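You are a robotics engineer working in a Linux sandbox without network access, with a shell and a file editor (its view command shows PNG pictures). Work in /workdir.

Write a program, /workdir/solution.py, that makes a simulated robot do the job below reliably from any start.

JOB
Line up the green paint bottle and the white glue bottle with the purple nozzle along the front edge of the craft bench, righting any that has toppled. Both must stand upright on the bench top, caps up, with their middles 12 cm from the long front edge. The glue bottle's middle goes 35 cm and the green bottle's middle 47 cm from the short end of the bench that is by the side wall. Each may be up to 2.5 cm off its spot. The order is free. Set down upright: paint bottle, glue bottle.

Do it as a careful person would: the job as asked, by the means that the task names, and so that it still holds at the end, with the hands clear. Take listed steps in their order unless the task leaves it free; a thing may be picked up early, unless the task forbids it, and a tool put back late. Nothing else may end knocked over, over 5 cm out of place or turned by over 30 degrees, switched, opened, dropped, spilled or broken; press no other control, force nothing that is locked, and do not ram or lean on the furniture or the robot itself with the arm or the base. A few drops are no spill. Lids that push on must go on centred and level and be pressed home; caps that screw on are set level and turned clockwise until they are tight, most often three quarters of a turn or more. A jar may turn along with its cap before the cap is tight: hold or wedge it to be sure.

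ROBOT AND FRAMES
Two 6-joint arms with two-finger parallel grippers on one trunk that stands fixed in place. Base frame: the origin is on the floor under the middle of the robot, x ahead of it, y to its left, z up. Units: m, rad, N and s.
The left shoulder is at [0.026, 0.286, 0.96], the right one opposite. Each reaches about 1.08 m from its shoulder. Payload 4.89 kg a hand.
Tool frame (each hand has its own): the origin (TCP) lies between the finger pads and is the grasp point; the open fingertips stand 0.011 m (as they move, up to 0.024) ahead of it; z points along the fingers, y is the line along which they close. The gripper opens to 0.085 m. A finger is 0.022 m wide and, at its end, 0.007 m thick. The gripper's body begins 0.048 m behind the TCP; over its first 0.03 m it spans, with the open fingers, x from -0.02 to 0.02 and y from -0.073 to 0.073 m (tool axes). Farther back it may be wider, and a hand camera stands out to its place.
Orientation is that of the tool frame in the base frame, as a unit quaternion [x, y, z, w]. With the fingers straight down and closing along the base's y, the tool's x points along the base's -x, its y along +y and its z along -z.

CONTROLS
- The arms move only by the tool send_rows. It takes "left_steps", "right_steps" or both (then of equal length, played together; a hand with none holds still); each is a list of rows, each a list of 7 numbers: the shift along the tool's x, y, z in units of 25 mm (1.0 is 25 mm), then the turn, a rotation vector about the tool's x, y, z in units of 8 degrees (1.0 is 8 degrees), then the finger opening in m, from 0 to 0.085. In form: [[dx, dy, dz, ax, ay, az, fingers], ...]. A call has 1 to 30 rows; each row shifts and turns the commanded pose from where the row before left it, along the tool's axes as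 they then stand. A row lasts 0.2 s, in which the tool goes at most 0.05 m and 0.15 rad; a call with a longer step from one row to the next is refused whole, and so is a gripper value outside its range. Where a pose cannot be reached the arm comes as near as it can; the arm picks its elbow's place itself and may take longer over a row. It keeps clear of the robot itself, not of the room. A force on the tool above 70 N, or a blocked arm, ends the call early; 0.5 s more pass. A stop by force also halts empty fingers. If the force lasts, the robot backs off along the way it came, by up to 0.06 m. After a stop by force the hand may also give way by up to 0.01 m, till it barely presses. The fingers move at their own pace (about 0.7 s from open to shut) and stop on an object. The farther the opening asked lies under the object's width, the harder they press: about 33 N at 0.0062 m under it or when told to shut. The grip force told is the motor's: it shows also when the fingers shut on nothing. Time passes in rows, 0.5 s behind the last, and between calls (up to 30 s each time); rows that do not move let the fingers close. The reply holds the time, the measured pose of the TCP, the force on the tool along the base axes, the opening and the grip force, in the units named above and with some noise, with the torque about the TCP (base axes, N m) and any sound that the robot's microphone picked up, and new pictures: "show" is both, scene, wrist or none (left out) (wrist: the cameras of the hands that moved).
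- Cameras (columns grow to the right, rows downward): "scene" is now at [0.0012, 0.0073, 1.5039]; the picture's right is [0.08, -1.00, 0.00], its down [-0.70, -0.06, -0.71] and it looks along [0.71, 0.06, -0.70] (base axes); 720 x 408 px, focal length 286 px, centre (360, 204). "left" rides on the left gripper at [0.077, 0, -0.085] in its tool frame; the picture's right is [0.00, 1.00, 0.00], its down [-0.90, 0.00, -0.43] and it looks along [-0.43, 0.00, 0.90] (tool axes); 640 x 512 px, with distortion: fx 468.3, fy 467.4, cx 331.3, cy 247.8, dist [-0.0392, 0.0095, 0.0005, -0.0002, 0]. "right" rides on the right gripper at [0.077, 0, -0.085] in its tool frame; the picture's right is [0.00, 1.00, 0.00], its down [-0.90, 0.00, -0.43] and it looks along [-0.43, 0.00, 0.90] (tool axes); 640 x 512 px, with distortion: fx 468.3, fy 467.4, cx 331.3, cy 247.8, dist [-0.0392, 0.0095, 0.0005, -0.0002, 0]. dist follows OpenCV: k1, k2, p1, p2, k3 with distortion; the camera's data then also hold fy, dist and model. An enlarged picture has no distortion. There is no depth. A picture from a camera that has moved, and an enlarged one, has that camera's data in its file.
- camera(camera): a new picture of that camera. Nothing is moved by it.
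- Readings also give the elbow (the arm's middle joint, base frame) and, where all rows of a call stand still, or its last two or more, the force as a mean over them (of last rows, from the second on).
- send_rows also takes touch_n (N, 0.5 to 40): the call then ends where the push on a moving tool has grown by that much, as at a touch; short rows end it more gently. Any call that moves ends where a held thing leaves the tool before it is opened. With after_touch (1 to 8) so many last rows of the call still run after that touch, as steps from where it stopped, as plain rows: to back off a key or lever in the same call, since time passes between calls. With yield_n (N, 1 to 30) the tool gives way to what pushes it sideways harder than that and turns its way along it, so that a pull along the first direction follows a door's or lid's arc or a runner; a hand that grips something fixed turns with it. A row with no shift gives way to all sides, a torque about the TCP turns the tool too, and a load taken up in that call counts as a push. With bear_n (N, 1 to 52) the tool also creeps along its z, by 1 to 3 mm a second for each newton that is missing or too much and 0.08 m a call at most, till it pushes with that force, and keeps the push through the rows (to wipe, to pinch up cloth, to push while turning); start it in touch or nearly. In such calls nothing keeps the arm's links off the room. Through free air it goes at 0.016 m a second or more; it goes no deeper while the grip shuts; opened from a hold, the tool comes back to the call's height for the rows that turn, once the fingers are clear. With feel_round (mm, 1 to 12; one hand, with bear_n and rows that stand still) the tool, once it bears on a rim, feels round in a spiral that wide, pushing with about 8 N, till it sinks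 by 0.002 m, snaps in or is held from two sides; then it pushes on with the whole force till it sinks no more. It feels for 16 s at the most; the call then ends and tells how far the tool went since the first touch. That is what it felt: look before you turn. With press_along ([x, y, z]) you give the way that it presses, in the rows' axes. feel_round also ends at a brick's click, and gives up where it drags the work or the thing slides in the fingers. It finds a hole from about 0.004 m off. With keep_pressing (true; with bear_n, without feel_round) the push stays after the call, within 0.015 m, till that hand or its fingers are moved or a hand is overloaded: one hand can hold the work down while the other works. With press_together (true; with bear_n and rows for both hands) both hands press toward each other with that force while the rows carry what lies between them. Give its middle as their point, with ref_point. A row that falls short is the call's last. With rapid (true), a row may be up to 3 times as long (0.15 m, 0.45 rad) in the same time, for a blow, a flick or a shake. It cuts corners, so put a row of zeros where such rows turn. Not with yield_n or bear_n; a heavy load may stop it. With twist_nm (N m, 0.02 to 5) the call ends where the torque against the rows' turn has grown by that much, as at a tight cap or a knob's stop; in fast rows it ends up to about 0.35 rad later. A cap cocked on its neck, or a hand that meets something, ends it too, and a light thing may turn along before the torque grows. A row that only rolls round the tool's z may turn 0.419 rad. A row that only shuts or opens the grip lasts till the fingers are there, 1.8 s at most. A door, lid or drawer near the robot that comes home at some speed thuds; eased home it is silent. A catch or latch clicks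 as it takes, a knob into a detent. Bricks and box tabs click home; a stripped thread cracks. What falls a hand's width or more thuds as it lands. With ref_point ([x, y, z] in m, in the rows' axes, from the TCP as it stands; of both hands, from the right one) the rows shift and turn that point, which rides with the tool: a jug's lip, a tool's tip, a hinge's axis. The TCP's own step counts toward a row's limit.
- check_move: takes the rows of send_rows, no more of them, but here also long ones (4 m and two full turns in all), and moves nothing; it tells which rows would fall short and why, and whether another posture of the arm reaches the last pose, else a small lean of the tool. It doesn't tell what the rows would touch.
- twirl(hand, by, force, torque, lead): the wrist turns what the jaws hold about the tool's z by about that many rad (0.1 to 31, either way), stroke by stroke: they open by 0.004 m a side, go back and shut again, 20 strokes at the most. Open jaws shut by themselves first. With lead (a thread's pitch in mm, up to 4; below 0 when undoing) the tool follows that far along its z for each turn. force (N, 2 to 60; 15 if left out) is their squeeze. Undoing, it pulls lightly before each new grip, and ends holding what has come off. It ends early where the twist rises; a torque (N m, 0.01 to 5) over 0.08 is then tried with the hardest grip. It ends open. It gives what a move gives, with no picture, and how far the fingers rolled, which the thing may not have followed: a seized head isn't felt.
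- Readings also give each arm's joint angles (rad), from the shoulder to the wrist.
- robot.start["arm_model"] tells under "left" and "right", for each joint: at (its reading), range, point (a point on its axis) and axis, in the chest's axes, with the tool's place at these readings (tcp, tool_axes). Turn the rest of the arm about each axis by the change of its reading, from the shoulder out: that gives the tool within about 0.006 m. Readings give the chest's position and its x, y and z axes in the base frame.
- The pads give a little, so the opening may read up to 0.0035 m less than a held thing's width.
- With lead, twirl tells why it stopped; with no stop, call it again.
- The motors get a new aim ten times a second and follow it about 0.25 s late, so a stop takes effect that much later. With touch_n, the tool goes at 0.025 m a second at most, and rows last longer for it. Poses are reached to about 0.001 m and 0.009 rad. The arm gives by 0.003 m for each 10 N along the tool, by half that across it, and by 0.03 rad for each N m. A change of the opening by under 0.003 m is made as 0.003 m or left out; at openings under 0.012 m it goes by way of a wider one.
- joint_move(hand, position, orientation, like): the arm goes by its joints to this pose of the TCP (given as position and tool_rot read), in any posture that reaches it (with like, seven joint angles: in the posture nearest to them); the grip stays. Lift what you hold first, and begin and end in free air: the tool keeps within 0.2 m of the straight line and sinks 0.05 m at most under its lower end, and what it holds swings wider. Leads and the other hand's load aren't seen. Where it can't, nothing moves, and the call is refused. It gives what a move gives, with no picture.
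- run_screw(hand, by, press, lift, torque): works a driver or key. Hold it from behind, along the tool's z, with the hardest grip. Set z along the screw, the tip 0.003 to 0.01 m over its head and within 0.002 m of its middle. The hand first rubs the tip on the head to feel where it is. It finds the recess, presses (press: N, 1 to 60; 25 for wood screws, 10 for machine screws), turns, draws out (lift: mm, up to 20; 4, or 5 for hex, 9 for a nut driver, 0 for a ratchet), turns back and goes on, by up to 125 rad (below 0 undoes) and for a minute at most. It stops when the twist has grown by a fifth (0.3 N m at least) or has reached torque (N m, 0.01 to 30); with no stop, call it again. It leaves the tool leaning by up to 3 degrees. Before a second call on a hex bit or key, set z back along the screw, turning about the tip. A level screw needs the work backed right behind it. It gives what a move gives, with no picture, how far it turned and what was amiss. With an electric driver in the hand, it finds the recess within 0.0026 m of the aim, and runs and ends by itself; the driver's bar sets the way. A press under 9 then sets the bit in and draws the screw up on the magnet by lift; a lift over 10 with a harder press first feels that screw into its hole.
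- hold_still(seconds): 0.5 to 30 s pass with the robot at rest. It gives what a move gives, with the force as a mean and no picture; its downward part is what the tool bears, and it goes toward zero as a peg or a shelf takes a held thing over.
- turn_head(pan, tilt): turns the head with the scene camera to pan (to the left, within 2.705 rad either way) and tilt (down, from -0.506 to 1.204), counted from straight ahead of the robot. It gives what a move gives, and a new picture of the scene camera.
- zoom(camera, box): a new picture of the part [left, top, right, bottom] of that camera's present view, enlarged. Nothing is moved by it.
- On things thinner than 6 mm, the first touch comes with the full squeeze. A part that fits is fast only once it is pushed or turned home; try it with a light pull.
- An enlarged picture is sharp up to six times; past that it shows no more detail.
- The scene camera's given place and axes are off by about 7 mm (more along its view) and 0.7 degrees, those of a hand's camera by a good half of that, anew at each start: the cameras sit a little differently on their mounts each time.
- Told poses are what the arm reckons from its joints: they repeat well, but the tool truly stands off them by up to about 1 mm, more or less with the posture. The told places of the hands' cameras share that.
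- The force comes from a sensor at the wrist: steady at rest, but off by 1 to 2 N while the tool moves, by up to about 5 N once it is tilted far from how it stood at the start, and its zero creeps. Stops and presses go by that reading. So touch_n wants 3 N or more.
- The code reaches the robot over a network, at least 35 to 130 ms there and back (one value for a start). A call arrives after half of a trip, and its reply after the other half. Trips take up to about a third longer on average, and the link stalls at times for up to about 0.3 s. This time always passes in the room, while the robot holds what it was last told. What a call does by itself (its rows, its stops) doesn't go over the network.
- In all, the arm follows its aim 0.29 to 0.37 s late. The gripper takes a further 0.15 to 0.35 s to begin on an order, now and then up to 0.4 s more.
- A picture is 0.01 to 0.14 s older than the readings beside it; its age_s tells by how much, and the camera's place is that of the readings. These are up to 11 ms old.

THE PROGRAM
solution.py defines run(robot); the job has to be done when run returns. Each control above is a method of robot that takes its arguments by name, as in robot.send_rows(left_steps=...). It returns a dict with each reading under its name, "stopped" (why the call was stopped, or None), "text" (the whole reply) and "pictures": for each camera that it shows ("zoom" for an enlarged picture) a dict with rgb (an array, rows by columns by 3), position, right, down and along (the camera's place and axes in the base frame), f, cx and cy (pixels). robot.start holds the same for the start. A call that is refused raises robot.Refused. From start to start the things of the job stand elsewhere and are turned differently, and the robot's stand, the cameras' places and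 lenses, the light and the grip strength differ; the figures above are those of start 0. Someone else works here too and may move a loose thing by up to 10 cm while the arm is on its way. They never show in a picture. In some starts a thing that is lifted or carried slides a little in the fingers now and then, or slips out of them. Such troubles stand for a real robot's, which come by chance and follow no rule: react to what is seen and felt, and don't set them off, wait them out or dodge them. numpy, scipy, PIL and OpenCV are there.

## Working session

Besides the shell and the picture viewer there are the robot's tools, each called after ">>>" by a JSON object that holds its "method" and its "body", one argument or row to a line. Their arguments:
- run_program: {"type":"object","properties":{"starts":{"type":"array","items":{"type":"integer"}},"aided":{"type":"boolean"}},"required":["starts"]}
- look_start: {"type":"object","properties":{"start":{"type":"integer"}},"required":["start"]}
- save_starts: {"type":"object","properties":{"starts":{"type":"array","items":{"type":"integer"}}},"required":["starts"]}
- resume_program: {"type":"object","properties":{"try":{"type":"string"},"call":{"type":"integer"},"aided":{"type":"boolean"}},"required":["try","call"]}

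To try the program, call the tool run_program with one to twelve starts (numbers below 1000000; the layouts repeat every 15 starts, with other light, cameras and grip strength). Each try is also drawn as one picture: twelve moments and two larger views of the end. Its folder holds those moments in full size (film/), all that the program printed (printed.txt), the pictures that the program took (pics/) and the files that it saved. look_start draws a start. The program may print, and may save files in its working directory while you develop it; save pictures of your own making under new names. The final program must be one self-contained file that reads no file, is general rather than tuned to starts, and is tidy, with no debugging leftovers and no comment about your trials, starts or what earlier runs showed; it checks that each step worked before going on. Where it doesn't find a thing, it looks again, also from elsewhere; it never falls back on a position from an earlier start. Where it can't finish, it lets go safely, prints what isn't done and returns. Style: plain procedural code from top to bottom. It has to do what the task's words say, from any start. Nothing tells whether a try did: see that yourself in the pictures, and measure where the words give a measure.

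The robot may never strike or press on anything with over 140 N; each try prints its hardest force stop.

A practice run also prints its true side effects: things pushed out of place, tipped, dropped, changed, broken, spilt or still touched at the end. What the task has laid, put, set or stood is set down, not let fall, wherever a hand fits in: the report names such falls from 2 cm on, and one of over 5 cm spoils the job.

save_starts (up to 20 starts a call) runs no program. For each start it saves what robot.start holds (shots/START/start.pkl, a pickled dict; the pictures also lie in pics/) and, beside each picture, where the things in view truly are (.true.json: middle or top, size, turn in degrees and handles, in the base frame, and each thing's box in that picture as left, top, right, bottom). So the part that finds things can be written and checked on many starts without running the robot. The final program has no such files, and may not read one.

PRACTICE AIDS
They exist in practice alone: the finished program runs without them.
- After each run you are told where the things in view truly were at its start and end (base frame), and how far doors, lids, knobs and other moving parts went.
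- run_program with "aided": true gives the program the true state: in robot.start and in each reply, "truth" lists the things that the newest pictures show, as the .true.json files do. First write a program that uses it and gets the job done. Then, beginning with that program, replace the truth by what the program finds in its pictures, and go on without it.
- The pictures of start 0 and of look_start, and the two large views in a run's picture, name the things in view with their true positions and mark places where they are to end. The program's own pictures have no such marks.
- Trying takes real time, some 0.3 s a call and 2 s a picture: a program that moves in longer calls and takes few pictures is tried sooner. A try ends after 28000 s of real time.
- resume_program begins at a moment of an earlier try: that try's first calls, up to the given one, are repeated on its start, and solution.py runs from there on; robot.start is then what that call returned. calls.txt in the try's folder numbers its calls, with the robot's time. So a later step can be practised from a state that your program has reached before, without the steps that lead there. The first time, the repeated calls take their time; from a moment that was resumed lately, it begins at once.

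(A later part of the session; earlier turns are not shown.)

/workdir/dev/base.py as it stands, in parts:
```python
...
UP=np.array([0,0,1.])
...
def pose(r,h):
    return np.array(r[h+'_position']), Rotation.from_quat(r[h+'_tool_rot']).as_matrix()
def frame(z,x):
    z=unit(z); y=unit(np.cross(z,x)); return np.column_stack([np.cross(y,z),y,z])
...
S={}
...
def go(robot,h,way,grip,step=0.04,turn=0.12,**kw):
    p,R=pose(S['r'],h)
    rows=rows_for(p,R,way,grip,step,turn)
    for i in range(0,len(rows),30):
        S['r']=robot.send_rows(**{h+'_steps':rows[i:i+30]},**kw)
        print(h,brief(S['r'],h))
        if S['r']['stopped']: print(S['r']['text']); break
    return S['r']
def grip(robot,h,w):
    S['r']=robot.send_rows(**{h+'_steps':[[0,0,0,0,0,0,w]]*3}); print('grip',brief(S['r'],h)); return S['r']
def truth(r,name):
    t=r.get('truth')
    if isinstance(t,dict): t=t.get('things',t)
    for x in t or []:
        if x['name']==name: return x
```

```bash
cd /workdir; ls runs/003_start0 runs/003_start0/pics runs/003_start0/film; grep -E "^(left|right|grip) t=" runs/003_start0/printed.txt | cut -c1-230; cat runs/003_start0/calls.txt | cut -c1-120; grep -n -i -A6 "reach\|fall short" runs/003_start0/printed.txt | cut -c1-300 | head -20
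```

```text
runs/003_start0:
calls.txt
film
film.png
pics
printed.txt
solution.py

runs/003_start0/film:
00_0s.png
01_7s.png
02_12s.png
03_14s.png
04_18s.png
05_20s.png
06_30s.png
07_36s.png
08_38s.png
09_40s.png
10_44s.png
11_44s.png

runs/003_start0/pics:
000_left.json
000_left.png
000_right.json
000_right.png
000_scene.json
000_scene.png
001_left.json
001_left.png
002_zoom.json
002_zoom.png
004_left.json
004_left.png
004_scene.json
004_scene.png
005_left.json
005_left.png
006_left.json
006_left.png
009_left.json
009_left.png
010_left.json
010_left.png
010_scene.json
010_scene.png
012_left.json
012_left.png
012_scene.json
012_scene.png
013_left.json
013_left.png
013_scene.json
013_scene.png
015_left.json
015_left.png
015_scene.json
015_scene.png
016_right.json
016_right.png
016_scene.json
016_scene.png
017_right.json
017_right.png
018_right.json
018_right.png
020_right.json
020_right.png
020_scene.json
020_scene.png
021_right.json
021_right.png
021_scene.json
021_scene.png
022_right.json
022_right.png
022_scene.json
022_scene.png
024_right.json
024_right.png
024_scene.json
024_scene.png
left t=2.0 p=[0.6191, 0.28, 0.9912] F=[-1.7, -0.4, -1.0] T=[0.01, -0.24, 0.01] w=0.0851 g=0.0 q=[0.01, 0.152, 0.0, 2.299, 3.292, 1.571, 0.007] stop=None
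right t=3.7 p=[0.3506, -0.2488, 1.2492] F=[0.5, 0.2, 0.1] T=[-0.03, 0.07, -0.02] w=0.0851 g=0.0 q=[0.122, -0.382, 0.0, 1.597, 1.216, 1.571, 0.124] stop=None
left t=7.2 p=[0.7246, 0.096, 1.0727] F=[0.2, 0.2, 0.3] T=[-0.06, 0.08, -0.01] w=0.0851 g=0.1 q=[0.401, 0.754, 0.0, 0.714, 1.283, 1.974, 2.014] stop=None
left t=8.4 p=[0.7237, 0.1469, 0.9644] F=[0.5, -0.6, 0.5] T=[0.0, 0.11, 0.02] w=0.0851 g=0.0 q=[0.337, 0.689, 0.0, 1.108, 1.644, 1.977, 1.943] stop=None
left t=10.1 p=[0.725, 0.181, 0.8915] F=[0.2, -0.1, 0.4] T=[-0.04, 0.06, 0.0] w=0.0851 g=0.1 q=[0.293, 0.71, 0.0, 1.274, 1.85, 1.984, 1.887] stop=None
grip t=12.5 p=[0.7249, 0.1809, 0.8918] F=[0.2, -0.4, 0.4] T=[0.0, 0.04, 0.0] w=0.0557 g=24.3 q=[0.293, 0.71, 0.0, 1.274, 1.85, 1.984, 1.887] stop=None
left t=13.7 p=[0.7239, 0.1606, 0.9011] F=[0.3, -0.1, -3.6] T=[-0.07, 0.07, -0.02] w=0.0557 g=24.5 q=[0.321, 0.717, 0.0, 1.236, 1.813, 1.983, 1.918] stop=None
left t=18.0 p=[0.6897, 0.0128, 0.9568] F=[-3.9, 0.0, -3.5] T=[0.06, -0.3, 0.48] w=0.0557 g=24.7 q=[0.086, 0.634, 0.0, 1.663, 2.482, 0.45, 1.778] stop=None
left t=19.8 p=[0.6902, 0.0126, 0.9454] F=[-4.0, -0.2, -2.8] T=[0.06, -0.3, 0.49] w=0.0557 g=24.4 q=[0.086, 0.654, 0.0, 1.669, 2.512, 0.443, 1.78] stop=stopped in row 6 (left hand): the force on the tool changed by as much as was a
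grip t=21.6 p=[0.6902, 0.0126, 0.9453] F=[-3.7, -0.4, 0.2] T=[0.06, -0.3, 0.47] w=0.0851 g=0.1 q=[0.086, 0.656, 0.0, 1.669, 2.512, 0.443, 1.78] stop=None
left t=27.1 p=[0.4499, 0.3506, 1.2497] F=[-0.2, 0.3, 0.0] T=[-0.02, -0.05, 0.0] w=0.0851 g=0.1 q=[-0.168, -0.239, 0.0, 1.503, 1.264, 1.571, -0.169] stop=None
right t=30.2 p=[0.7367, -0.2647, 1.1439] F=[-0.4, 0.0, 0.1] T=[0.0, -0.04, 0.0] w=0.0851 g=0.1 q=[0.035, 0.274, 0.0, 1.377, 1.997, 1.58, 0.037] stop=None
right t=31.4 p=[0.7676, -0.2642, 1.0581] F=[-0.6, -0.8, 0.4] T=[0.12, -0.07, 0.03] w=0.0851 g=0.0 q=[0.037, 0.38, 0.0, 1.459, 2.194, 1.588, 0.035] stop=None
right t=32.6 p=[0.7882, -0.2635, 1.002] F=[-0.2, -0.5, 0.3] T=[0.07, 0.0, 0.03] w=0.0851 g=0.0 q=[0.033, 0.468, 0.0, 1.48, 2.299, 1.58, 0.035] stop=None
grip t=34.5 p=[0.7881, -0.2637, 1.0027] F=[-0.2, -1.7, 1.6] T=[0.09, 0.0, 0.05] w=0.0336 g=32.2 q=[0.033, 0.466, 0.0, 1.48, 2.299, 1.58, 0.035] stop=None
right t=35.5 p=[0.7881, -0.2645, 1.0124] F=[-0.2, -0.7, -3.0] T=[0.09, -0.04, 0.01] w=0.0291 g=32.6 q=[0.031, 0.457, 0.0, 1.466, 2.274, 1.576, 0.024] stop=None
right t=38.1 p=[0.6909, -0.1093, 1.0147] F=[0.4, -0.3, -2.3] T=[0.06, 0.07, 0.0] w=0.0291 g=33.0 q=[0.3, 0.38, 0.0, 1.569, 2.278, 1.67, 0.288] stop=None
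right t=39.9 p=[0.6908, -0.1096, 1.0071] F=[-0.3, -0.5, -1.7] T=[0.06, 0.01, 0.03] w=0.0291 g=32.1 q=[0.3, 0.386, 0.0, 1.58, 2.295, 1.67, 0.286] stop=stopped in row 6 (right hand): the force on the tool changed by as much as was a
grip t=42.1 p=[0.6908, -0.1093, 1.0073] F=[-0.1, -1.1, -0.3] T=[0.16, -0.02, 0.03] w=0.0848 g=0.0 q=[0.304, 0.387, 0.0, 1.578, 2.293, 1.677, 0.288] stop=None
right t=43.6 p=[0.6391, -0.1087, 1.1483] F=[1.0, -0.7, 0.1] T=[0.1, 0.14, 0.02] w=0.0848 g=0.0 q=[0.332, 0.204, 0.0, 1.449, 1.979, 1.686, 0.314] stop=None
1 2.0 s send_rows
2 2.1 s zoom
3 3.7 s send_rows
4 7.2 s send_rows
5 8.4 s send_rows
6 10.1 s send_rows
7 12.5 s send_rows
8 12.5 s camera
9 13.7 s send_rows
10 13.8 s check_move
11 18.0 s send_rows
12 19.8 s send_rows
13 21.6 s send_rows
14 27.1 s send_rows
15 30.2 s send_rows
16 31.4 s send_rows
17 32.6 s send_rows
18 34.5 s send_rows
19 35.5 s send_rows
20 38.1 s send_rows
21 39.9 s send_rows
22 42.1 s send_rows
23 43.6 s send_rows
11:every row is in reach
12-left t=18.0 p=[0.6897, 0.0128, 0.9568] F=[-3.9, 0.0, -3.5] T=[0.06, -0.3, 0.48] w=0.0557 g=24.7 q=[0.086, 0.634, 0.0, 1.663, 2.482, 0.45, 1.778] stop=None
13-[{'name': 'paint bottle', 'centre': [0.69, 0.01, 0.95], 'size': [0.058, 0.058, 0.158], 'yaw': -99.0, 'tilt': 1, 'foot_top_z': [0.871, 1.03]}, {'name': 'glue bottle', 'centre': [0.788, -0.264, 0.947], 'size': [0.066, 0.042, 0.175], 'yaw': 44.0, 'tilt': 0, 'foot_top_z': [0.86, 1.035]}, {'name': 'bo
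14-left t=19.8 p=[0.6902, 0.0126, 0.9454] F=[-4.0, -0.2, -2.8] T=[0.06, -0.3, 0.49] w=0.0557 g=24.4 q=[0.086, 0.654, 0.0, 1.669, 2.512, 0.443, 1.78] stop=stopped in row 6 (left hand): the force on the tool changed by as much as was asked; the commanded pose now lies on the row's line, as far along a
15-time: 19.8
16-left_position: [0.6902, 0.0126, 0.9454]
17-left_tool_rot: [0.598, -0.594, 0.381, 0.38]
```

View /workdir/runs/003_start0/film.png

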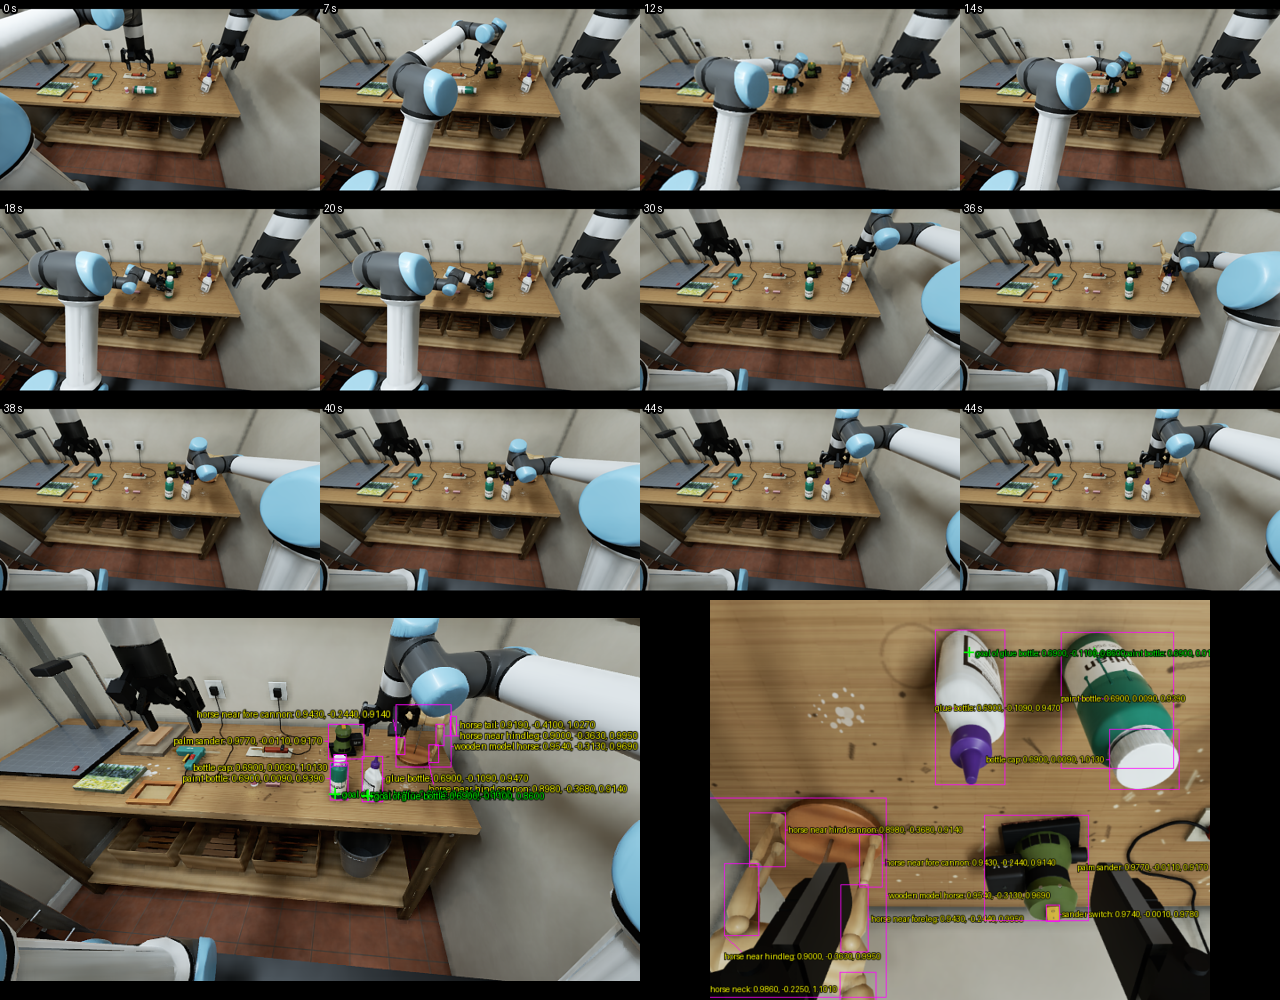

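View /workdir/runs/003_start0/pics/002_zoom.png

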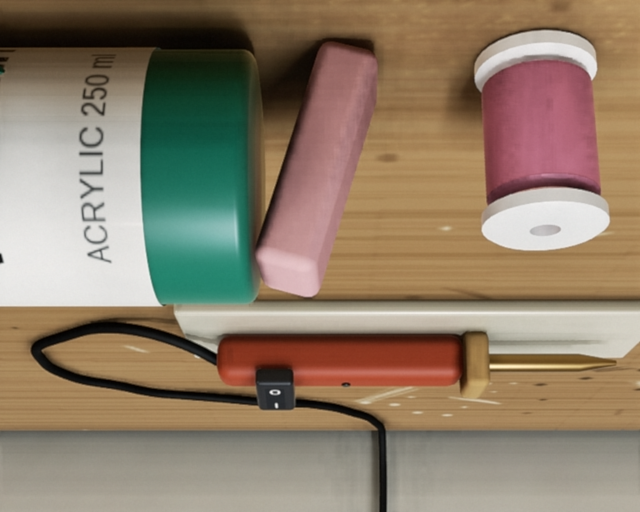

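```bash
cd /workdir; cat > dev/mont.py <<'EOF'
import sys
from PIL import Image, ImageDraw
out,w,cols=sys.argv[1],int(sys.argv[2]),int(sys.argv[3])
fs=sys.argv[4:]
ims=[Image.open(f).convert('RGB') for f in fs]
ims=[i.resize((w,int(i.height*w/i.width)),Image.LANCZOS) for i in ims]
h=max(i.height for i in ims)
M=Image.new('RGB',(w*cols,h*((len(ims)+cols-1)//cols)))
for k,(i,f) in enumerate(zip(ims,fs)):
    ImageDraw.Draw(i).text((3,3),'/'.join(f.split('/')[-3::2]),fill=(255,255,0))
    M.paste(i,((k%cols)*w,(k//cols)*h))
M.save(out)
EOF
cd runs/003_start0/pics; python3 ../../../dev/mont.py /tmp/a.png 420 4 001_left.png 004_left.png 005_left.png 006_left.png 010_left.png 012_left.png 016_right.png 017_right.png 018_right.png 020_right.png 022_right.png 024_right.png; cat 002_zoom.json; grep -o "'name': 'pink eraser'[^}]*" ../printed.txt; grep -o "'name': 'glue bottle'[^}]*" ../printed.txt
```

```text
{"position": [0.506, 0.2819, 0.99], "right": [0.0048, 1.0, -0.0038], "down": [0.2806, 0.0023, 0.9598], "along": [0.9598, -0.0057, -0.2806], "f": 1034.2, "cx": 322.7, "cy": 329.3, "age_s": 0.045}'name': 'pink eraser', 'centre': [0.72, 0.28, 0.888], 'size': [0.055, 0.022, 0.014], 'yaw': 92.0, 'tilt': 106, 'foot_top_z': [0.86, 0.917]
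'name': 'pink eraser', 'centre': [0.72, 0.28, 0.888], 'size': [0.055, 0.022, 0.014], 'yaw': 92.0, 'tilt': 106, 'foot_top_z': [0.86, 0.917]
'name': 'pink eraser', 'centre': [0.72, 0.269, 0.886], 'size': [0.055, 0.022, 0.014], 'yaw': 90.0, 'tilt': 130, 'foot_top_z': [0.86, 0.911]
'name': 'pink eraser', 'centre': [0.72, 0.257, 0.867], 'size': [0.055, 0.022, 0.014], 'yaw': 91.0, 'tilt': 180, 'foot_top_z': [0.86, 0.874]
'name': 'pink eraser', 'centre': [0.72, 0.257, 0.867], 'size': [0.055, 0.022, 0.014], 'yaw': 91.0, 'tilt': 180, 'foot_top_z': [0.86, 0.874]
'name': 'pink eraser', 'centre': [0.72, 0.257, 0.867], 'size': [0.055, 0.022, 0.014], 'yaw': 91.0, 'tilt': 180, 'foot_top_z': [0.86, 0.874]
'name': 'pink eraser', 'centre': [0.72, 0.257, 0.867], 'size': [0.055, 0.022, 0.014], 'yaw': 91.0, 'tilt': 180, 'foot_top_z': [0.86, 0.874]
'name': 'glue bottle', 'centre': [0.788, -0.264, 0.947], 'size': [0.066, 0.042, 0.175], 'yaw': 44.0, 'tilt': 0, 'foot_top_z': [0.86, 1.035]
'name': 'glue bottle', 'centre': [0.788, -0.264, 0.947], 'size': [0.066, 0.042, 0.175], 'yaw': 44.0, 'tilt': 0, 'foot_top_z': [0.86, 1.035]
'name': 'glue bottle', 'centre': [0.788, -0.264, 0.947], 'size': [0.066, 0.042, 0.175], 'yaw': 44.0, 'tilt': 0, 'foot_top_z': [0.86, 1.035]
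'name': 'glue bottle', 'centre': [0.788, -0.264, 0.947], 'size': [0.066, 0.042, 0.175], 'yaw': 44.0, 'tilt': 0, 'foot_top_z': [0.86, 1.035]
'name': 'glue bottle', 'centre': [0.788, -0.264, 0.947], 'size': [0.066, 0.042, 0.175], 'yaw': 44.0, 'tilt': 0, 'foot_top_z': [0.86, 1.035]
'name': 'glue bottle', 'centre': [0.788, -0.264, 0.953], 'size': [0.066, 0.042, 0.175], 'yaw': 36.0, 'tilt': 1, 'foot_top_z': [0.865, 1.041]
'name': 'glue bottle', 'centre': [0.69, -0.109, 0.955], 'size': [0.066, 0.042, 0.175], 'yaw': 36.0, 'tilt': 1, 'foot_top_z': [0.867, 1.043]
'name': 'glue bottle', 'centre': [0.69, -0.109, 0.948], 'size': [0.066, 0.042, 0.175], 'yaw': 36.0, 'tilt': 1, 'foot_top_z': [0.86, 1.036]
```

View /tmp/a.png

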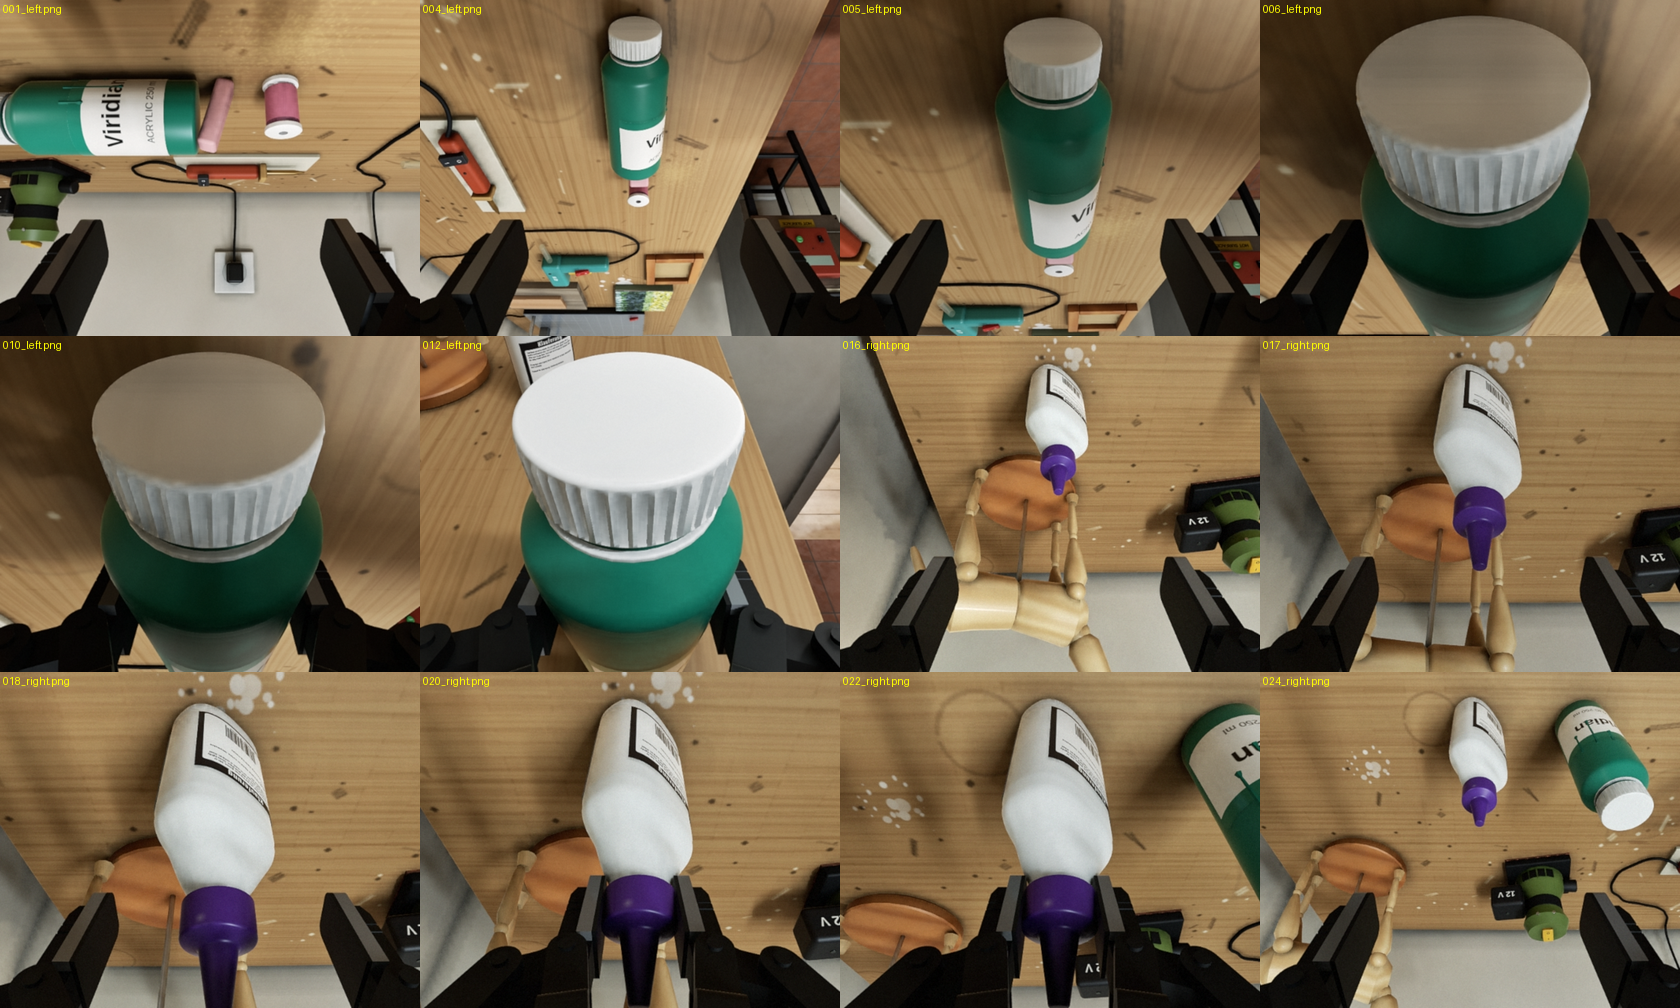

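```bash
cd /workdir; cat dev/base.py > solution.py; cat >> solution.py <<'EOF'
LOG=[]
def tell(r,tag):
    out=[]
    for n in ('paint bottle','glue bottle','pink eraser','thread spool'):
        t=truth(r,n)
        if t: out.append(f"{n[:5]} {t['centre']} y{t['yaw']} t{t['tilt']} f{t['foot_top_z'][0]}")
    print('T',tag,r['time'],' | '.join(out))
    LOG.append((tag,{k:v for k,v in r.items() if k!='pictures'}))
def run(robot):
    S['r']=robot.start
    tell(robot.start,'start')
    bench=truth(robot.start,'craft bench')['top']
    gy=bench[1]-0.52
    go(robot,'right',[(np.array([0.38,-0.28,1.25]),frame(-UP,[-1,0,0]))],0.085)
    c=np.array(truth(robot.start,'paint bottle')['centre']); cap=np.array([0,-1.,0])
    gc=np.array(truth(robot.start,'glue bottle')['centre'])
    th=np.radians(25)
    for back in (0.2,0.1,0.05,0.05):
        z=-UP*np.cos(th)-cap*np.sin(th); R=frame(z,-cap)
        p=c+cap*0.01-z*0.003
        r=go(robot,'left',[(p-z*back,R)],0.085,show='wrist'); tell(r,f'pre{back}')
        b=truth(r,'paint bottle')
        if b:
            c=np.array(b['centre'])
    p=c+cap*0.01-z*0.003
    tell(go(robot,'left',[(p,R)],0.085,step=0.02,show='wrist'),'at')
    grip(robot,'left',0.05)
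    tell(go(robot,'left',[(p-cap*0.016+UP*0.001,R)],0.05,step=0.002,show='both'),'nudged')
    tell(go(robot,'left',[(p-cap*0.012+UP*0.001,R)],0.05,step=0.002),'b')
    tell(go(robot,'left',[(p+cap*0.02+UP*0.015,R)],0.05,step=0.008,show='both'),'backed')
    way=[]
    for a in np.linspace(0,1,7)[1:]:
        Qa=Rotation.from_rotvec(UP*a*np.radians(70)).as_matrix()@Rotation.from_rotvec(np.cross(cap,UP)*np.pi/2*a).as_matrix()
        zc=0.86+0.025+0.079*np.sin(a*np.pi/2)+0.029*np.cos(a*np.pi/2)
        cc=(c+cap*0.03)*[1,1,0]*(1-a)+np.array([0.69,0.01+gy,0])*a+UP*zc
        way.append((cc+Qa@(p-c),Qa@R))
    for w in (way[:2],way[2:4],way[4:]):
        r=go(robot,'left',w,0.05,show='both'); tell(r,'carry')
    p2,R2=way[-1]
    r=go(robot,'left',[(p2-UP*0.035,R2)],0.05,step=0.004,touch_n=4,show='both'); tell(r,'down')
    grip(robot,'left',0.085)
    p3,R3=pose(S['r'],'left')
    tell(go(robot,'left',[(p3-R3[:,2]*0.08,R3)],0.085,show='both'),'out')
    tell(go(robot,'left',[(p3-R3[:,2]*0.08+UP*0.2,R3),(np.array([0.45,0.30,1.25]),frame(-UP,[-1,0,0]))],0.085,show='both'),'home')
    th=np.radians(15)
    z=np.array([np.sin(th),0,-np.cos(th)]); R=frame(z,[-1,0,0])
    for back in (0.2,0.1,0.06,0.06):
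        p=np.array([gc[0],gc[1],0.86+0.15])
        r=go(robot,'right',[(p-z*back,R)],0.085,show='wrist'); tell(r,f'gpre{back}')
        b=truth(r,'glue bottle')
        if b: gc=np.array(b['centre'])
    p=np.array([gc[0],gc[1],0.86+0.15])
    tell(go(robot,'right',[(p,R)],0.085,step=0.02,show='wrist'),'gat')
    grip(robot,'right',0.0)
    r=go(robot,'right',[(p+UP*0.025,R)],0.0,step=0.01,show='both'); tell(r,'glift')
    p2=np.array([0.69,-0.11+gy,p[2]+0.025])
    r=go(robot,'right',[((p2+p+UP*0.025)/2,R)],0.0,step=0.02,show='both'); tell(r,'gcarry')
    r=go(robot,'right',[(p2,R)],0.0,step=0.02,show='both'); tell(r,'gcarry')
    r=go(robot,'right',[(p2-UP*0.035,R)],0.0,step=0.004,touch_n=4,show='both'); tell(r,'gdown')
    grip(robot,'right',0.085)
    p3,R3=pose(S['r'],'right')
    tell(go(robot,'right',[(p3-R3[:,2]*0.15,R3)],0.085,show='both'),'end')
    pickle.dump(LOG,open('log.pkl','wb'))
EOF
sed -i "s/        print(h,brief(S\['r'\],h))/        print(h,brief(S['r'],h)[:330])/; s/if S\['r'\]\['stopped'\]: print(S\['r'\]\['text'\]); break/if S['r']['stopped']: break/" solution.py; echo 'print("\n"*3000) if False else None' >/dev/null
cat >> solution.py <<'EOF'
    print('.'*2000)
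EOF
```

```text
(no output)
```

>>> {"method": "run_program", "body": {
  "starts": [0,2,3,4,5,6],
  "aided": true
}}

```text
start 0: the program ran to its end; ended at 52 s after 29 calls; force stops 0; side effects: none; picture: runs/004_start0/film.png
truly, at the start (base frame, m): paint bottle middle [0.724, 0.187, 0.889], turned 180.0 degrees; craft bench top [0.875, 0.52, 0.86], turned -90.0 degrees; glue bottle middle [0.788, -0.264, 0.947], turned 44.0 degrees; bottle cap middle [0.724, 0.113, 0.889], turned 180.0 degrees; pink eraser middle [0.72, 0.28, 0.888], turned 92.0 degrees; thread spool middle [0.72, 0.331, 0.881], turned -90.0 degrees
truly, at the end (base frame, m): paint bottle middle [0.691, 0.009, 0.939], turned -29.0 degrees; craft bench top [0.875, 0.52, 0.86], turned -90.0 degrees; glue bottle middle [0.689, -0.11, 0.947], turned 45.0 degrees; bottle cap middle [0.691, 0.009, 1.013], turned -29.0 degrees; horse neck middle [0.986, -0.225, 1.101], turned to -0.0 degrees (shut -70.0, open 15.0); horse near foreleg middle [0.943, -0.244, 0.995], turned to -0.0 degrees (shut -40.0, open 70.0); sander switch middle [0.974, -0.001, 0.978], turned to -12.0 degrees (shut -12.0, open 12.0); horse near hindleg middle [0.9, -0.363, 0.995], turned to 0.0 degrees (shut -40.0, open 70.0); horse near fore cannon middle [0.943, -0.244, 0.914], turned to -0.0 degrees (shut -80.0, open 20.0); wooden model horse middle [0.954, -0.313, 0.969], turned -110.0 degrees; palm sander middle [0.977, -0.011, 0.917], turned -80.0 degrees; horse tail middle [0.919, -0.41, 1.027], turned to 0.0 degrees (shut -70.0, open 10.0); horse near hind cannon middle [0.898, -0.368, 0.914], turned to -0.0 degrees (shut -80.0, open 20.0); horse off hindleg middle [0.963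, -0.386, 0.995], turned to 0.0 degrees (shut -40.0, open 70.0)
truly, parts that move: pyrography pen switch turns from -12 (shut) to 12 (open) degrees: -12 at the start, -12 to -12 on the way, -12 at the end; horse head turns from -30 (shut) to 30 (open) degrees: -0 at the start, -0 to -0 on the way, -0 at the end; horse near foreleg turns from -40 (shut) to 70 (open) degrees: -0 at the start, -0 to -0 on the way, -0 at the end; horse neck turns from -70 (shut) to 15 (open) degrees: -0 at the start, -0 to -0 on the way, -0 at the end; horse near fore cannon turns from -80 (shut) to 20 (open) degrees: -0 at the start, -0 to -0 on the way, -0 at the end; horse off fore cannon turns from -80 (shut) to 20 (open) degrees: -0 at the start, -0 to -0 on the way, -0 at the end; sander switch turns from -12 (shut) to 12 (open) degrees: -12 at the start, -12 to -12 on the way, -12 at the end; horse off foreleg turns from -40 (shut) to 70 (open) degrees: -0 at the start, -0 to -0 on the way, -0 at the end
  [0.689, -0.11, 0.948] y45.0 t0 f0.86 | pink  [0.72, 0.29, 0.887] y-74.0 t90 f0.86
grip t=50.9 p=[0.6897, -0.1097, 1.0105] F=[-0.4, -0.5, 0.4] T=[0.06, -0.03, 0.01] w=0.0851 g=0.1 q=[0.293, 0.403, 0.0, 1.508, 2.157, 1.648, 0.283] stop=None
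right t=52.3 p=[0.6511, -0.1089, 1.1552] F=[-0.2, -0.1, -0.2] T=[0.02, -0.01, 0.0] w=0.0851 g=0.3 q=[0.312, 0.262, 0.0, 1.323, 1.831, 1.653, 0.302] stop=None
T end 52.3 paint [0.691, 0.009, 0.939] y-29.0 t0 f0.86 | glue  [0.689, -0.11, 0.947] y45.0 t0 f0.86
................................................................................................................................................................................................................................................................................................................................................................................................................................................................................................................................................................................................................................................................................................................................................................................................................................................................................................................................................................................................................................................................................................................................................................................................................................................................................................................................................................................................................................................................................................................................................................................................................................................................................................................................................................................................................................................................................................................................................................................................................................................................................

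start 2: the program ran to its end; ended at 54 s after 29 calls; force stops 0; side effects: none; picture: runs/004_start2/film.png
truly, at the start (base frame, m): paint bottle middle [0.724, 0.187, 0.889], turned 180.0 degrees; craft bench top [0.875, 0.52, 0.86], turned -90.0 degrees; glue bottle middle [0.737, -0.235, 0.947], turned -138.0 degrees; pink eraser middle [0.72, 0.28, 0.888], turned 92.0 degrees; bottle cap middle [0.724, 0.113, 0.889], turned 180.0 degrees; thread spool middle [0.72, 0.331, 0.881], turned -90.0 degrees
truly, at the end (base frame, m): paint bottle middle [0.694, 0.009, 0.939], turned -29.0 degrees; craft bench top [0.875, 0.52, 0.86], turned -90.0 degrees; glue bottle middle [0.69, -0.111, 0.947], turned -138.0 degrees; bottle cap middle [0.694, 0.009, 1.013], turned -29.0 degrees; horse neck middle [0.986, -0.225, 1.101], turned to -0.0 degrees (shut -70.0, open 15.0); horse near foreleg middle [0.943, -0.244, 0.995], turned to -0.0 degrees (shut -40.0, open 70.0); sander switch middle [0.974, -0.001, 0.978], turned to -12.0 degrees (shut -12.0, open 12.0); horse near hindleg middle [0.9, -0.363, 0.995], turned to 0.0 degrees (shut -40.0, open 70.0); horse near fore cannon middle [0.943, -0.244, 0.914], turned to -0.0 degrees (shut -80.0, open 20.0); wooden model horse middle [0.954, -0.313, 0.969], turned -110.0 degrees; horse tail middle [0.919, -0.41, 1.027], turned to 0.0 degrees (shut -70.0, open 10.0); palm sander middle [0.977, -0.011, 0.917], turned -80.0 degrees; horse near hind cannon middle [0.898, -0.368, 0.914], turned to -0.0 degrees (shut -80.0, open 20.0); horse off hindleg middle [0.963, -0.386, 0.995], turned to 0.0 degrees (shut -40.0, open 70.0)
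truly, parts that move: back room light switch rocker turns from -7 (shut) to 7 (open) degrees: 7 at the start, 7 to 7 on the way, 7 at the end; pyrography pen switch turns from -12 (shut) to 12 (open) degrees: -12 at the start, -12 to -12 on the way, -12 at the end; horse head turns from -30 (shut) to 30 (open) degrees: -0 at the start, -0 to -0 on the way, -0 at the end; horse neck turns from -70 (shut) to 15 (open) degrees: -0 at the start, -0 to -0 on the way, -0 at the end; horse near fore cannon turns from -80 (shut) to 20 (open) degrees: -0 at the start, -0 to -0 on the way, -0 at the end; horse near foreleg turns from -40 (shut) to 70 (open) degrees: -0 at the start, -0 to -0 on the way, -0 at the end; horse off fore cannon turns from -80 (shut) to 20 (open) degrees: -0 at the start, -0 to -0 on the way, -0 at the end; horse off foreleg turns from -40 (shut) to 70 (open) degrees: -0 at the start, -0 to -0 on the way, -0 at the end
691, -0.111, 0.948] y-138.0 t0 f0.86 | pink  [0.72, 0.289, 0.887] y-82.0 t90 f0.86
grip t=52.9 p=[0.6902, -0.1103, 1.0103] F=[-0.2, 0.6, 0.1] T=[-0.09, -0.01, -0.04] w=0.0853 g=0.1 q=[0.29, 0.403, 0.0, 1.508, 2.159, 1.641, 0.274] stop=None
right t=54.4 p=[0.6521, -0.1109, 1.155] F=[-0.1, 0.8, 0.2] T=[-0.14, 0.04, -0.06] w=0.0853 g=0.1 q=[0.307, 0.262, 0.0, 1.326, 1.834, 1.646, 0.291] stop=None
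T end 54.4 paint [0.694, 0.009, 0.939] y-29.0 t0 f0.86 | glue  [0.69, -0.111, 0.947] y-138.0 t0 f0.86
................................................................................................................................................................................................................................................................................................................................................................................................................................................................................................................................................................................................................................................................................................................................................................................................................................................................................................................................................................................................................................................................................................................................................................................................................................................................................................................................................................................................................................................................................................................................................................................................................................................................................................................................................................................................................................................................................................................................................................................................................................................................................

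start 3: the program ran to its end; ended at 54 s after 29 calls; force stops 0; side effects: none; picture: runs/004_start3/film.png
truly, at the start (base frame, m): paint bottle middle [0.724, 0.137, 0.889], turned 180.0 degrees; craft bench top [0.875, 0.47, 0.86], turned -90.0 degrees; glue bottle middle [0.738, -0.245, 0.947], turned 168.0 degrees; horse near hindleg middle [0.9, -0.413, 0.995], turned to 0.0 degrees (shut -40.0, open 70.0); horse near foreleg middle [0.943, -0.294, 0.995], turned to -0.0 degrees (shut -40.0, open 70.0); bottle cap middle [0.724, 0.063, 0.889], turned 180.0 degrees; horse neck middle [0.986, -0.275, 1.101], turned to -0.0 degrees (shut -70.0, open 15.0); pink eraser middle [0.72, 0.23, 0.888], turned 92.0 degrees; wooden model horse middle [0.954, -0.363, 0.969], turned -110.0 degrees; horse near hind cannon middle [0.898, -0.418, 0.914], turned to -0.0 degrees (shut -80.0, open 20.0); horse head middle [1.003, -0.229, 1.125], turned to -0.0 degrees (shut -30.0, open 30.0); thread spool middle [0.72, 0.281, 0.881], turned -90.0 degrees; horse near fore cannon middle [0.943, -0.294, 0.914], turned to -0.0 degrees (shut -80.0, open 20.0)
truly, at the end (base frame, m): paint bottle middle [0.693, -0.039, 0.939], turned -29.0 degrees; craft bench top [0.875, 0.47, 0.86], turned -90.0 degrees; glue bottle middle [0.69, -0.16, 0.947], turned 168.0 degrees; bottle cap middle [0.693, -0.039, 1.013], turned -29.0 degrees; horse neck middle [0.986, -0.275, 1.101], turned to -0.0 degrees (shut -70.0, open 15.0); horse near foreleg middle [0.943, -0.294, 0.995], turned to -0.0 degrees (shut -40.0, open 70.0); sander switch middle [0.974, -0.051, 0.978], turned to -12.0 degrees (shut -12.0, open 12.0); horse near hindleg middle [0.9, -0.413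, 0.995], turned to 0.0 degrees (shut -40.0, open 70.0); horse near fore cannon middle [0.943, -0.294, 0.914], turned to -0.0 degrees (shut -80.0, open 20.0); wooden model horse middle [0.954, -0.363, 0.969], turned -110.0 degrees; horse tail middle [0.919, -0.46, 1.027], turned to 0.0 degrees (shut -70.0, open 10.0); palm sander middle [0.977, -0.061, 0.917], turned -80.0 degrees; horse near hind cannon middle [0.898, -0.418, 0.914], turned to -0.0 degrees (shut -80.0, open 20.0); horse off hindleg middle [0.963, -0.436, 0.995], turned to 0.0 degrees (shut -40.0, open 70.0)
truly, parts that move: horse near hindleg turns from -40 (shut) to 70 (open) degrees: 0 at the start, 0 to 0 on the way, 0 at the end; horse near foreleg turns from -40 (shut) to 70 (open) degrees: -0 at the start, -0 to -0 on the way, -0 at the end; horse neck turns from -70 (shut) to 15 (open) degrees: -0 at the start, -0 to -0 on the way, -0 at the end; horse near hind cannon turns from -80 (shut) to 20 (open) degrees: -0 at the start, -0 to -0 on the way, -0 at the end; horse head turns from -30 (shut) to 30 (open) degrees: -0 at the start, -0 to -0 on the way, -0 at the end; horse near fore cannon turns from -80 (shut) to 20 (open) degrees: -0 at the start, -0 to -0 on the way, -0 at the end; pyrography pen switch turns from -12 (shut) to 12 (open) degrees: -12 at the start, -12 to -12 on the way, -12 at the end; back room light switch rocker turns from -7 (shut) to 7 (open) degrees: 7 at the start, 7 to 7 on the way, 7 at the end
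ue  [0.69, -0.16, 0.948] y168.0 t0 f0.86 | pink  [0.72, 0.239, 0.887] y-87.0 t90 f0.86
grip t=52.1 p=[0.6901, -0.1599, 1.0099] F=[0.0, 0.4, 0.3] T=[-0.04, 0.01, -0.02] w=0.0852 g=0.1 q=[0.213, 0.353, 0.0, 1.583, 2.192, 1.627, 0.211] stop=None
right t=53.6 p=[0.651, -0.1597, 1.1542] F=[0.2, -0.4, -0.9] T=[0.04, 0.0, -0.01] w=0.0852 g=0.0 q=[0.229, 0.201, 0.0, 1.403, 1.861, 1.63, 0.227] stop=None
T end 53.6 paint [0.693, -0.039, 0.939] y-29.0 t0 f0.86 | glue  [0.69, -0.16, 0.947] y168.0 t0 f0.86
.............................................................................................................................................................................................................................................................................................................................................................................................................................................................................................................................................................................................................................................................................................................................................................................................................................................................................................................................................................................................................................................................................................................................................................................................................................................................................................................................................................................................................................................................................................................................................................................................................................................................................................................................................................................................................................................................................................................................................................................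...................................................................................................

start 4: the program ran to its end; ended at 54 s after 29 calls; force stops 0; side effects: none; picture: runs/004_start4/film.png
truly, at the start (base frame, m): paint bottle middle [0.724, 0.187, 0.889], turned 180.0 degrees; craft bench top [0.875, 0.52, 0.86], turned -90.0 degrees; glue bottle middle [0.781, -0.237, 0.947], turned -122.0 degrees; pink eraser middle [0.72, 0.28, 0.888], turned 92.0 degrees; thread spool middle [0.72, 0.331, 0.881], turned -90.0 degrees; bottle cap middle [0.724, 0.113, 0.889], turned 180.0 degrees
truly, at the end (base frame, m): paint bottle middle [0.696, 0.009, 0.939], turned -29.0 degrees; craft bench top [0.875, 0.52, 0.86], turned -90.0 degrees; glue bottle middle [0.693, -0.11, 0.947], turned -119.0 degrees; bottle cap middle [0.696, 0.009, 1.013], turned -29.0 degrees; horse neck middle [0.986, -0.225, 1.101], turned to -0.0 degrees (shut -70.0, open 15.0); horse near foreleg middle [0.943, -0.244, 0.995], turned to -0.0 degrees (shut -40.0, open 70.0); sander switch middle [0.974, -0.001, 0.978], turned to -12.0 degrees (shut -12.0, open 12.0); horse near hindleg middle [0.9, -0.363, 0.995], turned to 0.0 degrees (shut -40.0, open 70.0); wooden model horse middle [0.954, -0.313, 0.969], turned -110.0 degrees; horse near fore cannon middle [0.943, -0.244, 0.914], turned to -0.0 degrees (shut -80.0, open 20.0); horse tail middle [0.919, -0.41, 1.027], turned to 0.0 degrees (shut -70.0, open 10.0); palm sander middle [0.977, -0.011, 0.917], turned -80.0 degrees; horse near hind cannon middle [0.898, -0.368, 0.914], turned to -0.0 degrees (shut -80.0, open 20.0)
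truly, parts that move: back room light switch rocker turns from -7 (shut) to 7 (open) degrees: 7 at the start, 7 to 7 on the way, 7 at the end; pyrography pen switch turns from -12 (shut) to 12 (open) degrees: -12 at the start, -12 to -12 on the way, -12 at the end; horse head turns from -30 (shut) to 30 (open) degrees: -0 at the start, -0 to -0 on the way, -0 at the end; horse neck turns from -70 (shut) to 15 (open) degrees: -0 at the start, -0 to -0 on the way, -0 at the end; horse near fore cannon turns from -80 (shut) to 20 (open) degrees: -0 at the start, -0 to -0 on the way, -0 at the end; horse near foreleg turns from -40 (shut) to 70 (open) degrees: -0 at the start, -0 to -0 on the way, -0 at the end; horse off fore cannon turns from -80 (shut) to 20 (open) degrees: -0 at the start, -0 to -0 on the way, -0 at the end; horse off foreleg turns from -40 (shut) to 70 (open) degrees: -0 at the start, -0 to -0 on the way, -0 at the end
[0.693, -0.11, 0.948] y-119.0 t1 f0.86 | pink  [0.719, 0.288, 0.887] y-81.0 t90 f0.86
grip t=52.3 p=[0.69, -0.1098, 1.0361] F=[0.1, 0.3, 0.5] T=[-0.04, 0.04, -0.01] w=0.0853 g=0.2 q=[0.291, 0.384, 0.0, 1.468, 2.103, 1.644, 0.281] stop=None
right t=53.9 p=[0.6514, -0.1104, 1.1813] F=[-0.6, 0.6, 0.1] T=[-0.09, -0.07, -0.03] w=0.0853 g=0.1 q=[0.309, 0.26, 0.0, 1.26, 1.772, 1.649, 0.297] stop=None
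T end 53.9 paint [0.696, 0.009, 0.939] y-29.0 t0 f0.86 | glue  [0.693, -0.11, 0.947] y-119.0 t0 f0.86
................................................................................................................................................................................................................................................................................................................................................................................................................................................................................................................................................................................................................................................................................................................................................................................................................................................................................................................................................................................................................................................................................................................................................................................................................................................................................................................................................................................................................................................................................................................................................................................................................................................................................................................................................................................................................................................................................................................................................................................................................................................................................

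start 5: the program ran to its end; ended at 51 s after 29 calls; force stops 0; side effects: none; picture: runs/004_start5/film.png
truly, at the start (base frame, m): paint bottle middle [0.724, 0.187, 0.889], turned 180.0 degrees; craft bench top [0.875, 0.52, 0.86], turned -90.0 degrees; glue bottle middle [0.761, -0.193, 0.947], turned 137.0 degrees; pink eraser middle [0.72, 0.28, 0.888], turned 92.0 degrees; bottle cap middle [0.724, 0.113, 0.889], turned 180.0 degrees; thread spool middle [0.72, 0.331, 0.881], turned -90.0 degrees
truly, at the end (base frame, m): paint bottle middle [0.691, 0.01, 0.939], turned -29.0 degrees; craft bench top [0.875, 0.52, 0.86], turned -90.0 degrees; glue bottle middle [0.69, -0.108, 0.947], turned 136.0 degrees; bottle cap middle [0.691, 0.01, 1.013], turned -29.0 degrees; horse neck middle [0.986, -0.225, 1.101], turned to -0.0 degrees (shut -70.0, open 15.0); horse near foreleg middle [0.943, -0.244, 0.995], turned to -0.0 degrees (shut -40.0, open 70.0); sander switch middle [0.974, -0.001, 0.978], turned to -12.0 degrees (shut -12.0, open 12.0); horse near hindleg middle [0.9, -0.363, 0.995], turned to 0.0 degrees (shut -40.0, open 70.0); horse near fore cannon middle [0.943, -0.244, 0.914], turned to -0.0 degrees (shut -80.0, open 20.0); wooden model horse middle [0.954, -0.313, 0.969], turned -110.0 degrees; horse tail middle [0.919, -0.41, 1.027], turned to 0.0 degrees (shut -70.0, open 10.0); palm sander middle [0.977, -0.011, 0.917], turned -80.0 degrees; horse near hind cannon middle [0.898, -0.368, 0.914], turned to -0.0 degrees (shut -80.0, open 20.0); horse off hindleg middle [0.963, -0.386, 0.995], turned to 0.0 degrees (shut -40.0, open 70.0)
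truly, parts that move: sander switch turns from -12 (shut) to 12 (open) degrees: -12 at the start, -12 to -12 on the way, -12 at the end; pyrography pen switch turns from -12 (shut) to 12 (open) degrees: -12 at the start, -12 to -12 on the way, -12 at the end; horse head turns from -30 (shut) to 30 (open) degrees: -0 at the start, -0 to -0 on the way, -0 at the end; horse near foreleg turns from -40 (shut) to 70 (open) degrees: -0 at the start, -0 to -0 on the way, -0 at the end; horse neck turns from -70 (shut) to 15 (open) degrees: -0 at the start, -0 to -0 on the way, -0 at the end; horse near fore cannon turns from -80 (shut) to 20 (open) degrees: -0 at the start, -0 to -0 on the way, -0 at the end; horse off fore cannon turns from -80 (shut) to 20 (open) degrees: -0 at the start, -0 to -0 on the way, -0 at the end; horse off foreleg turns from -40 (shut) to 70 (open) degrees: -0 at the start, -0 to -0 on the way, -0 at the end
glue  [0.69, -0.109, 0.948] y136.0 t0 f0.86 | pink  [0.72, 0.288, 0.887] y-106.0 t90 f0.86
grip t=49.9 p=[0.6903, -0.1095, 1.0103] F=[0.4, 0.0, 1.0] T=[-0.01, 0.1, 0.0] w=0.0851 g=0.1 q=[0.29, 0.401, 0.0, 1.513, 2.169, 1.639, 0.286] stop=None
right t=51.4 p=[0.6514, -0.111, 1.1545] F=[0.2, 0.4, 0.2] T=[-0.06, 0.05, -0.03] w=0.0851 g=0.0 q=[0.305, 0.257, 0.0, 1.335, 1.845, 1.644, 0.302] stop=None
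T end 51.4 paint [0.691, 0.01, 0.939] y-29.0 t0 f0.86 | glue  [0.69, -0.108, 0.947] y136.0 t0 f0.86
................................................................................................................................................................................................................................................................................................................................................................................................................................................................................................................................................................................................................................................................................................................................................................................................................................................................................................................................................................................................................................................................................................................................................................................................................................................................................................................................................................................................................................................................................................................................................................................................................................................................................................................................................................................................................................................................................................................................................................................................................................................................................

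start 6: the program ran to its end; ended at 56 s after 29 calls; force stops 0; side effects: none; picture: runs/004_start6/film.png
truly, at the start (base frame, m): paint bottle middle [0.724, 0.137, 0.889], turned 180.0 degrees; craft bench top [0.875, 0.47, 0.86], turned -90.0 degrees; glue bottle middle [0.776, -0.304, 0.947], turned -77.0 degrees; bottle cap middle [0.724, 0.063, 0.889], turned 180.0 degrees; pink eraser middle [0.72, 0.23, 0.888], turned 92.0 degrees; back room light switch rocker middle [0.3, -0.635, 1.293], turned to 7.0 degrees (shut -7.0, open 7.0); thread spool middle [0.72, 0.281, 0.881], turned -90.0 degrees
truly, at the end (base frame, m): paint bottle middle [0.69, -0.041, 0.939], turned -29.0 degrees; craft bench top [0.875, 0.47, 0.86], turned -90.0 degrees; glue bottle middle [0.69, -0.16, 0.947], turned -77.0 degrees; bottle cap middle [0.69, -0.041, 1.013], turned -29.0 degrees; horse neck middle [0.986, -0.275, 1.101], turned to -0.0 degrees (shut -70.0, open 15.0); horse near foreleg middle [0.943, -0.294, 0.995], turned to -0.0 degrees (shut -40.0, open 70.0); sander switch middle [0.974, -0.051, 0.978], turned to -12.0 degrees (shut -12.0, open 12.0); horse near hindleg middle [0.9, -0.413, 0.995], turned to 0.0 degrees (shut -40.0, open 70.0); horse near fore cannon middle [0.943, -0.294, 0.914], turned to -0.0 degrees (shut -80.0, open 20.0); wooden model horse middle [0.954, -0.363, 0.969], turned -110.0 degrees; horse tail middle [0.919, -0.46, 1.027], turned to 0.0 degrees (shut -70.0, open 10.0); palm sander middle [0.977, -0.061, 0.917], turned -80.0 degrees; horse near hind cannon middle [0.898, -0.418, 0.914], turned to -0.0 degrees (shut -80.0, open 20.0); horse off hindleg middle [0.963, -0.436, 0.995], turned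 to 0.0 degrees (shut -40.0, open 70.0)
truly, parts that move: back room light switch rocker turns from -7 (shut) to 7 (open) degrees: 7 at the start, 7 to 7 on the way, 7 at the end; pyrography pen switch turns from -12 (shut) to 12 (open) degrees: -12 at the start, -12 to -12 on the way, -12 at the end; horse head turns from -30 (shut) to 30 (open) degrees: -0 at the start, -0 to -0 on the way, -0 at the end; horse near foreleg turns from -40 (shut) to 70 (open) degrees: -0 at the start, -0 to -0 on the way, -0 at the end; horse neck turns from -70 (shut) to 15 (open) degrees: -0 at the start, -0 to -0 on the way, -0 at the end; horse near fore cannon turns from -80 (shut) to 20 (open) degrees: -0 at the start, -0 to -0 on the way, -0 at the end; horse off foreleg turns from -40 (shut) to 70 (open) degrees: -0 at the start, -0 to -0 on the way, -0 at the end; horse off fore cannon turns from -80 (shut) to 20 (open) degrees: -0 at the start, -0 to -0 on the way, -0 at the end
lue  [0.69, -0.16, 0.948] y-77.0 t0 f0.86 | pink  [0.72, 0.239, 0.887] y-91.0 t90 f0.86
grip t=54.5 p=[0.6904, -0.16, 1.0103] F=[-0.4, 0.1, 0.4] T=[-0.03, -0.02, 0.02] w=0.0847 g=0.1 q=[0.213, 0.353, 0.0, 1.585, 2.197, 1.625, 0.206] stop=None
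right t=56.1 p=[0.6517, -0.1597, 1.1551] F=[-0.2, 0.0, 0.3] T=[0.0, -0.01, -0.02] w=0.0847 g=0.0 q=[0.227, 0.201, 0.0, 1.403, 1.864, 1.628, 0.22] stop=None
T end 56.1 paint [0.69, -0.041, 0.939] y-29.0 t0 f0.86 | glue  [0.69, -0.16, 0.947] y-77.0 t0 f0.86
................................................................................................................................................................................................................................................................................................................................................................................................................................................................................................................................................................................................................................................................................................................................................................................................................................................................................................................................................................................................................................................................................................................................................................................................................................................................................................................................................................................................................................................................................................................................................................................................................................................................................................................................................................................................................................................................................................................................................................................................................................................................................
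```

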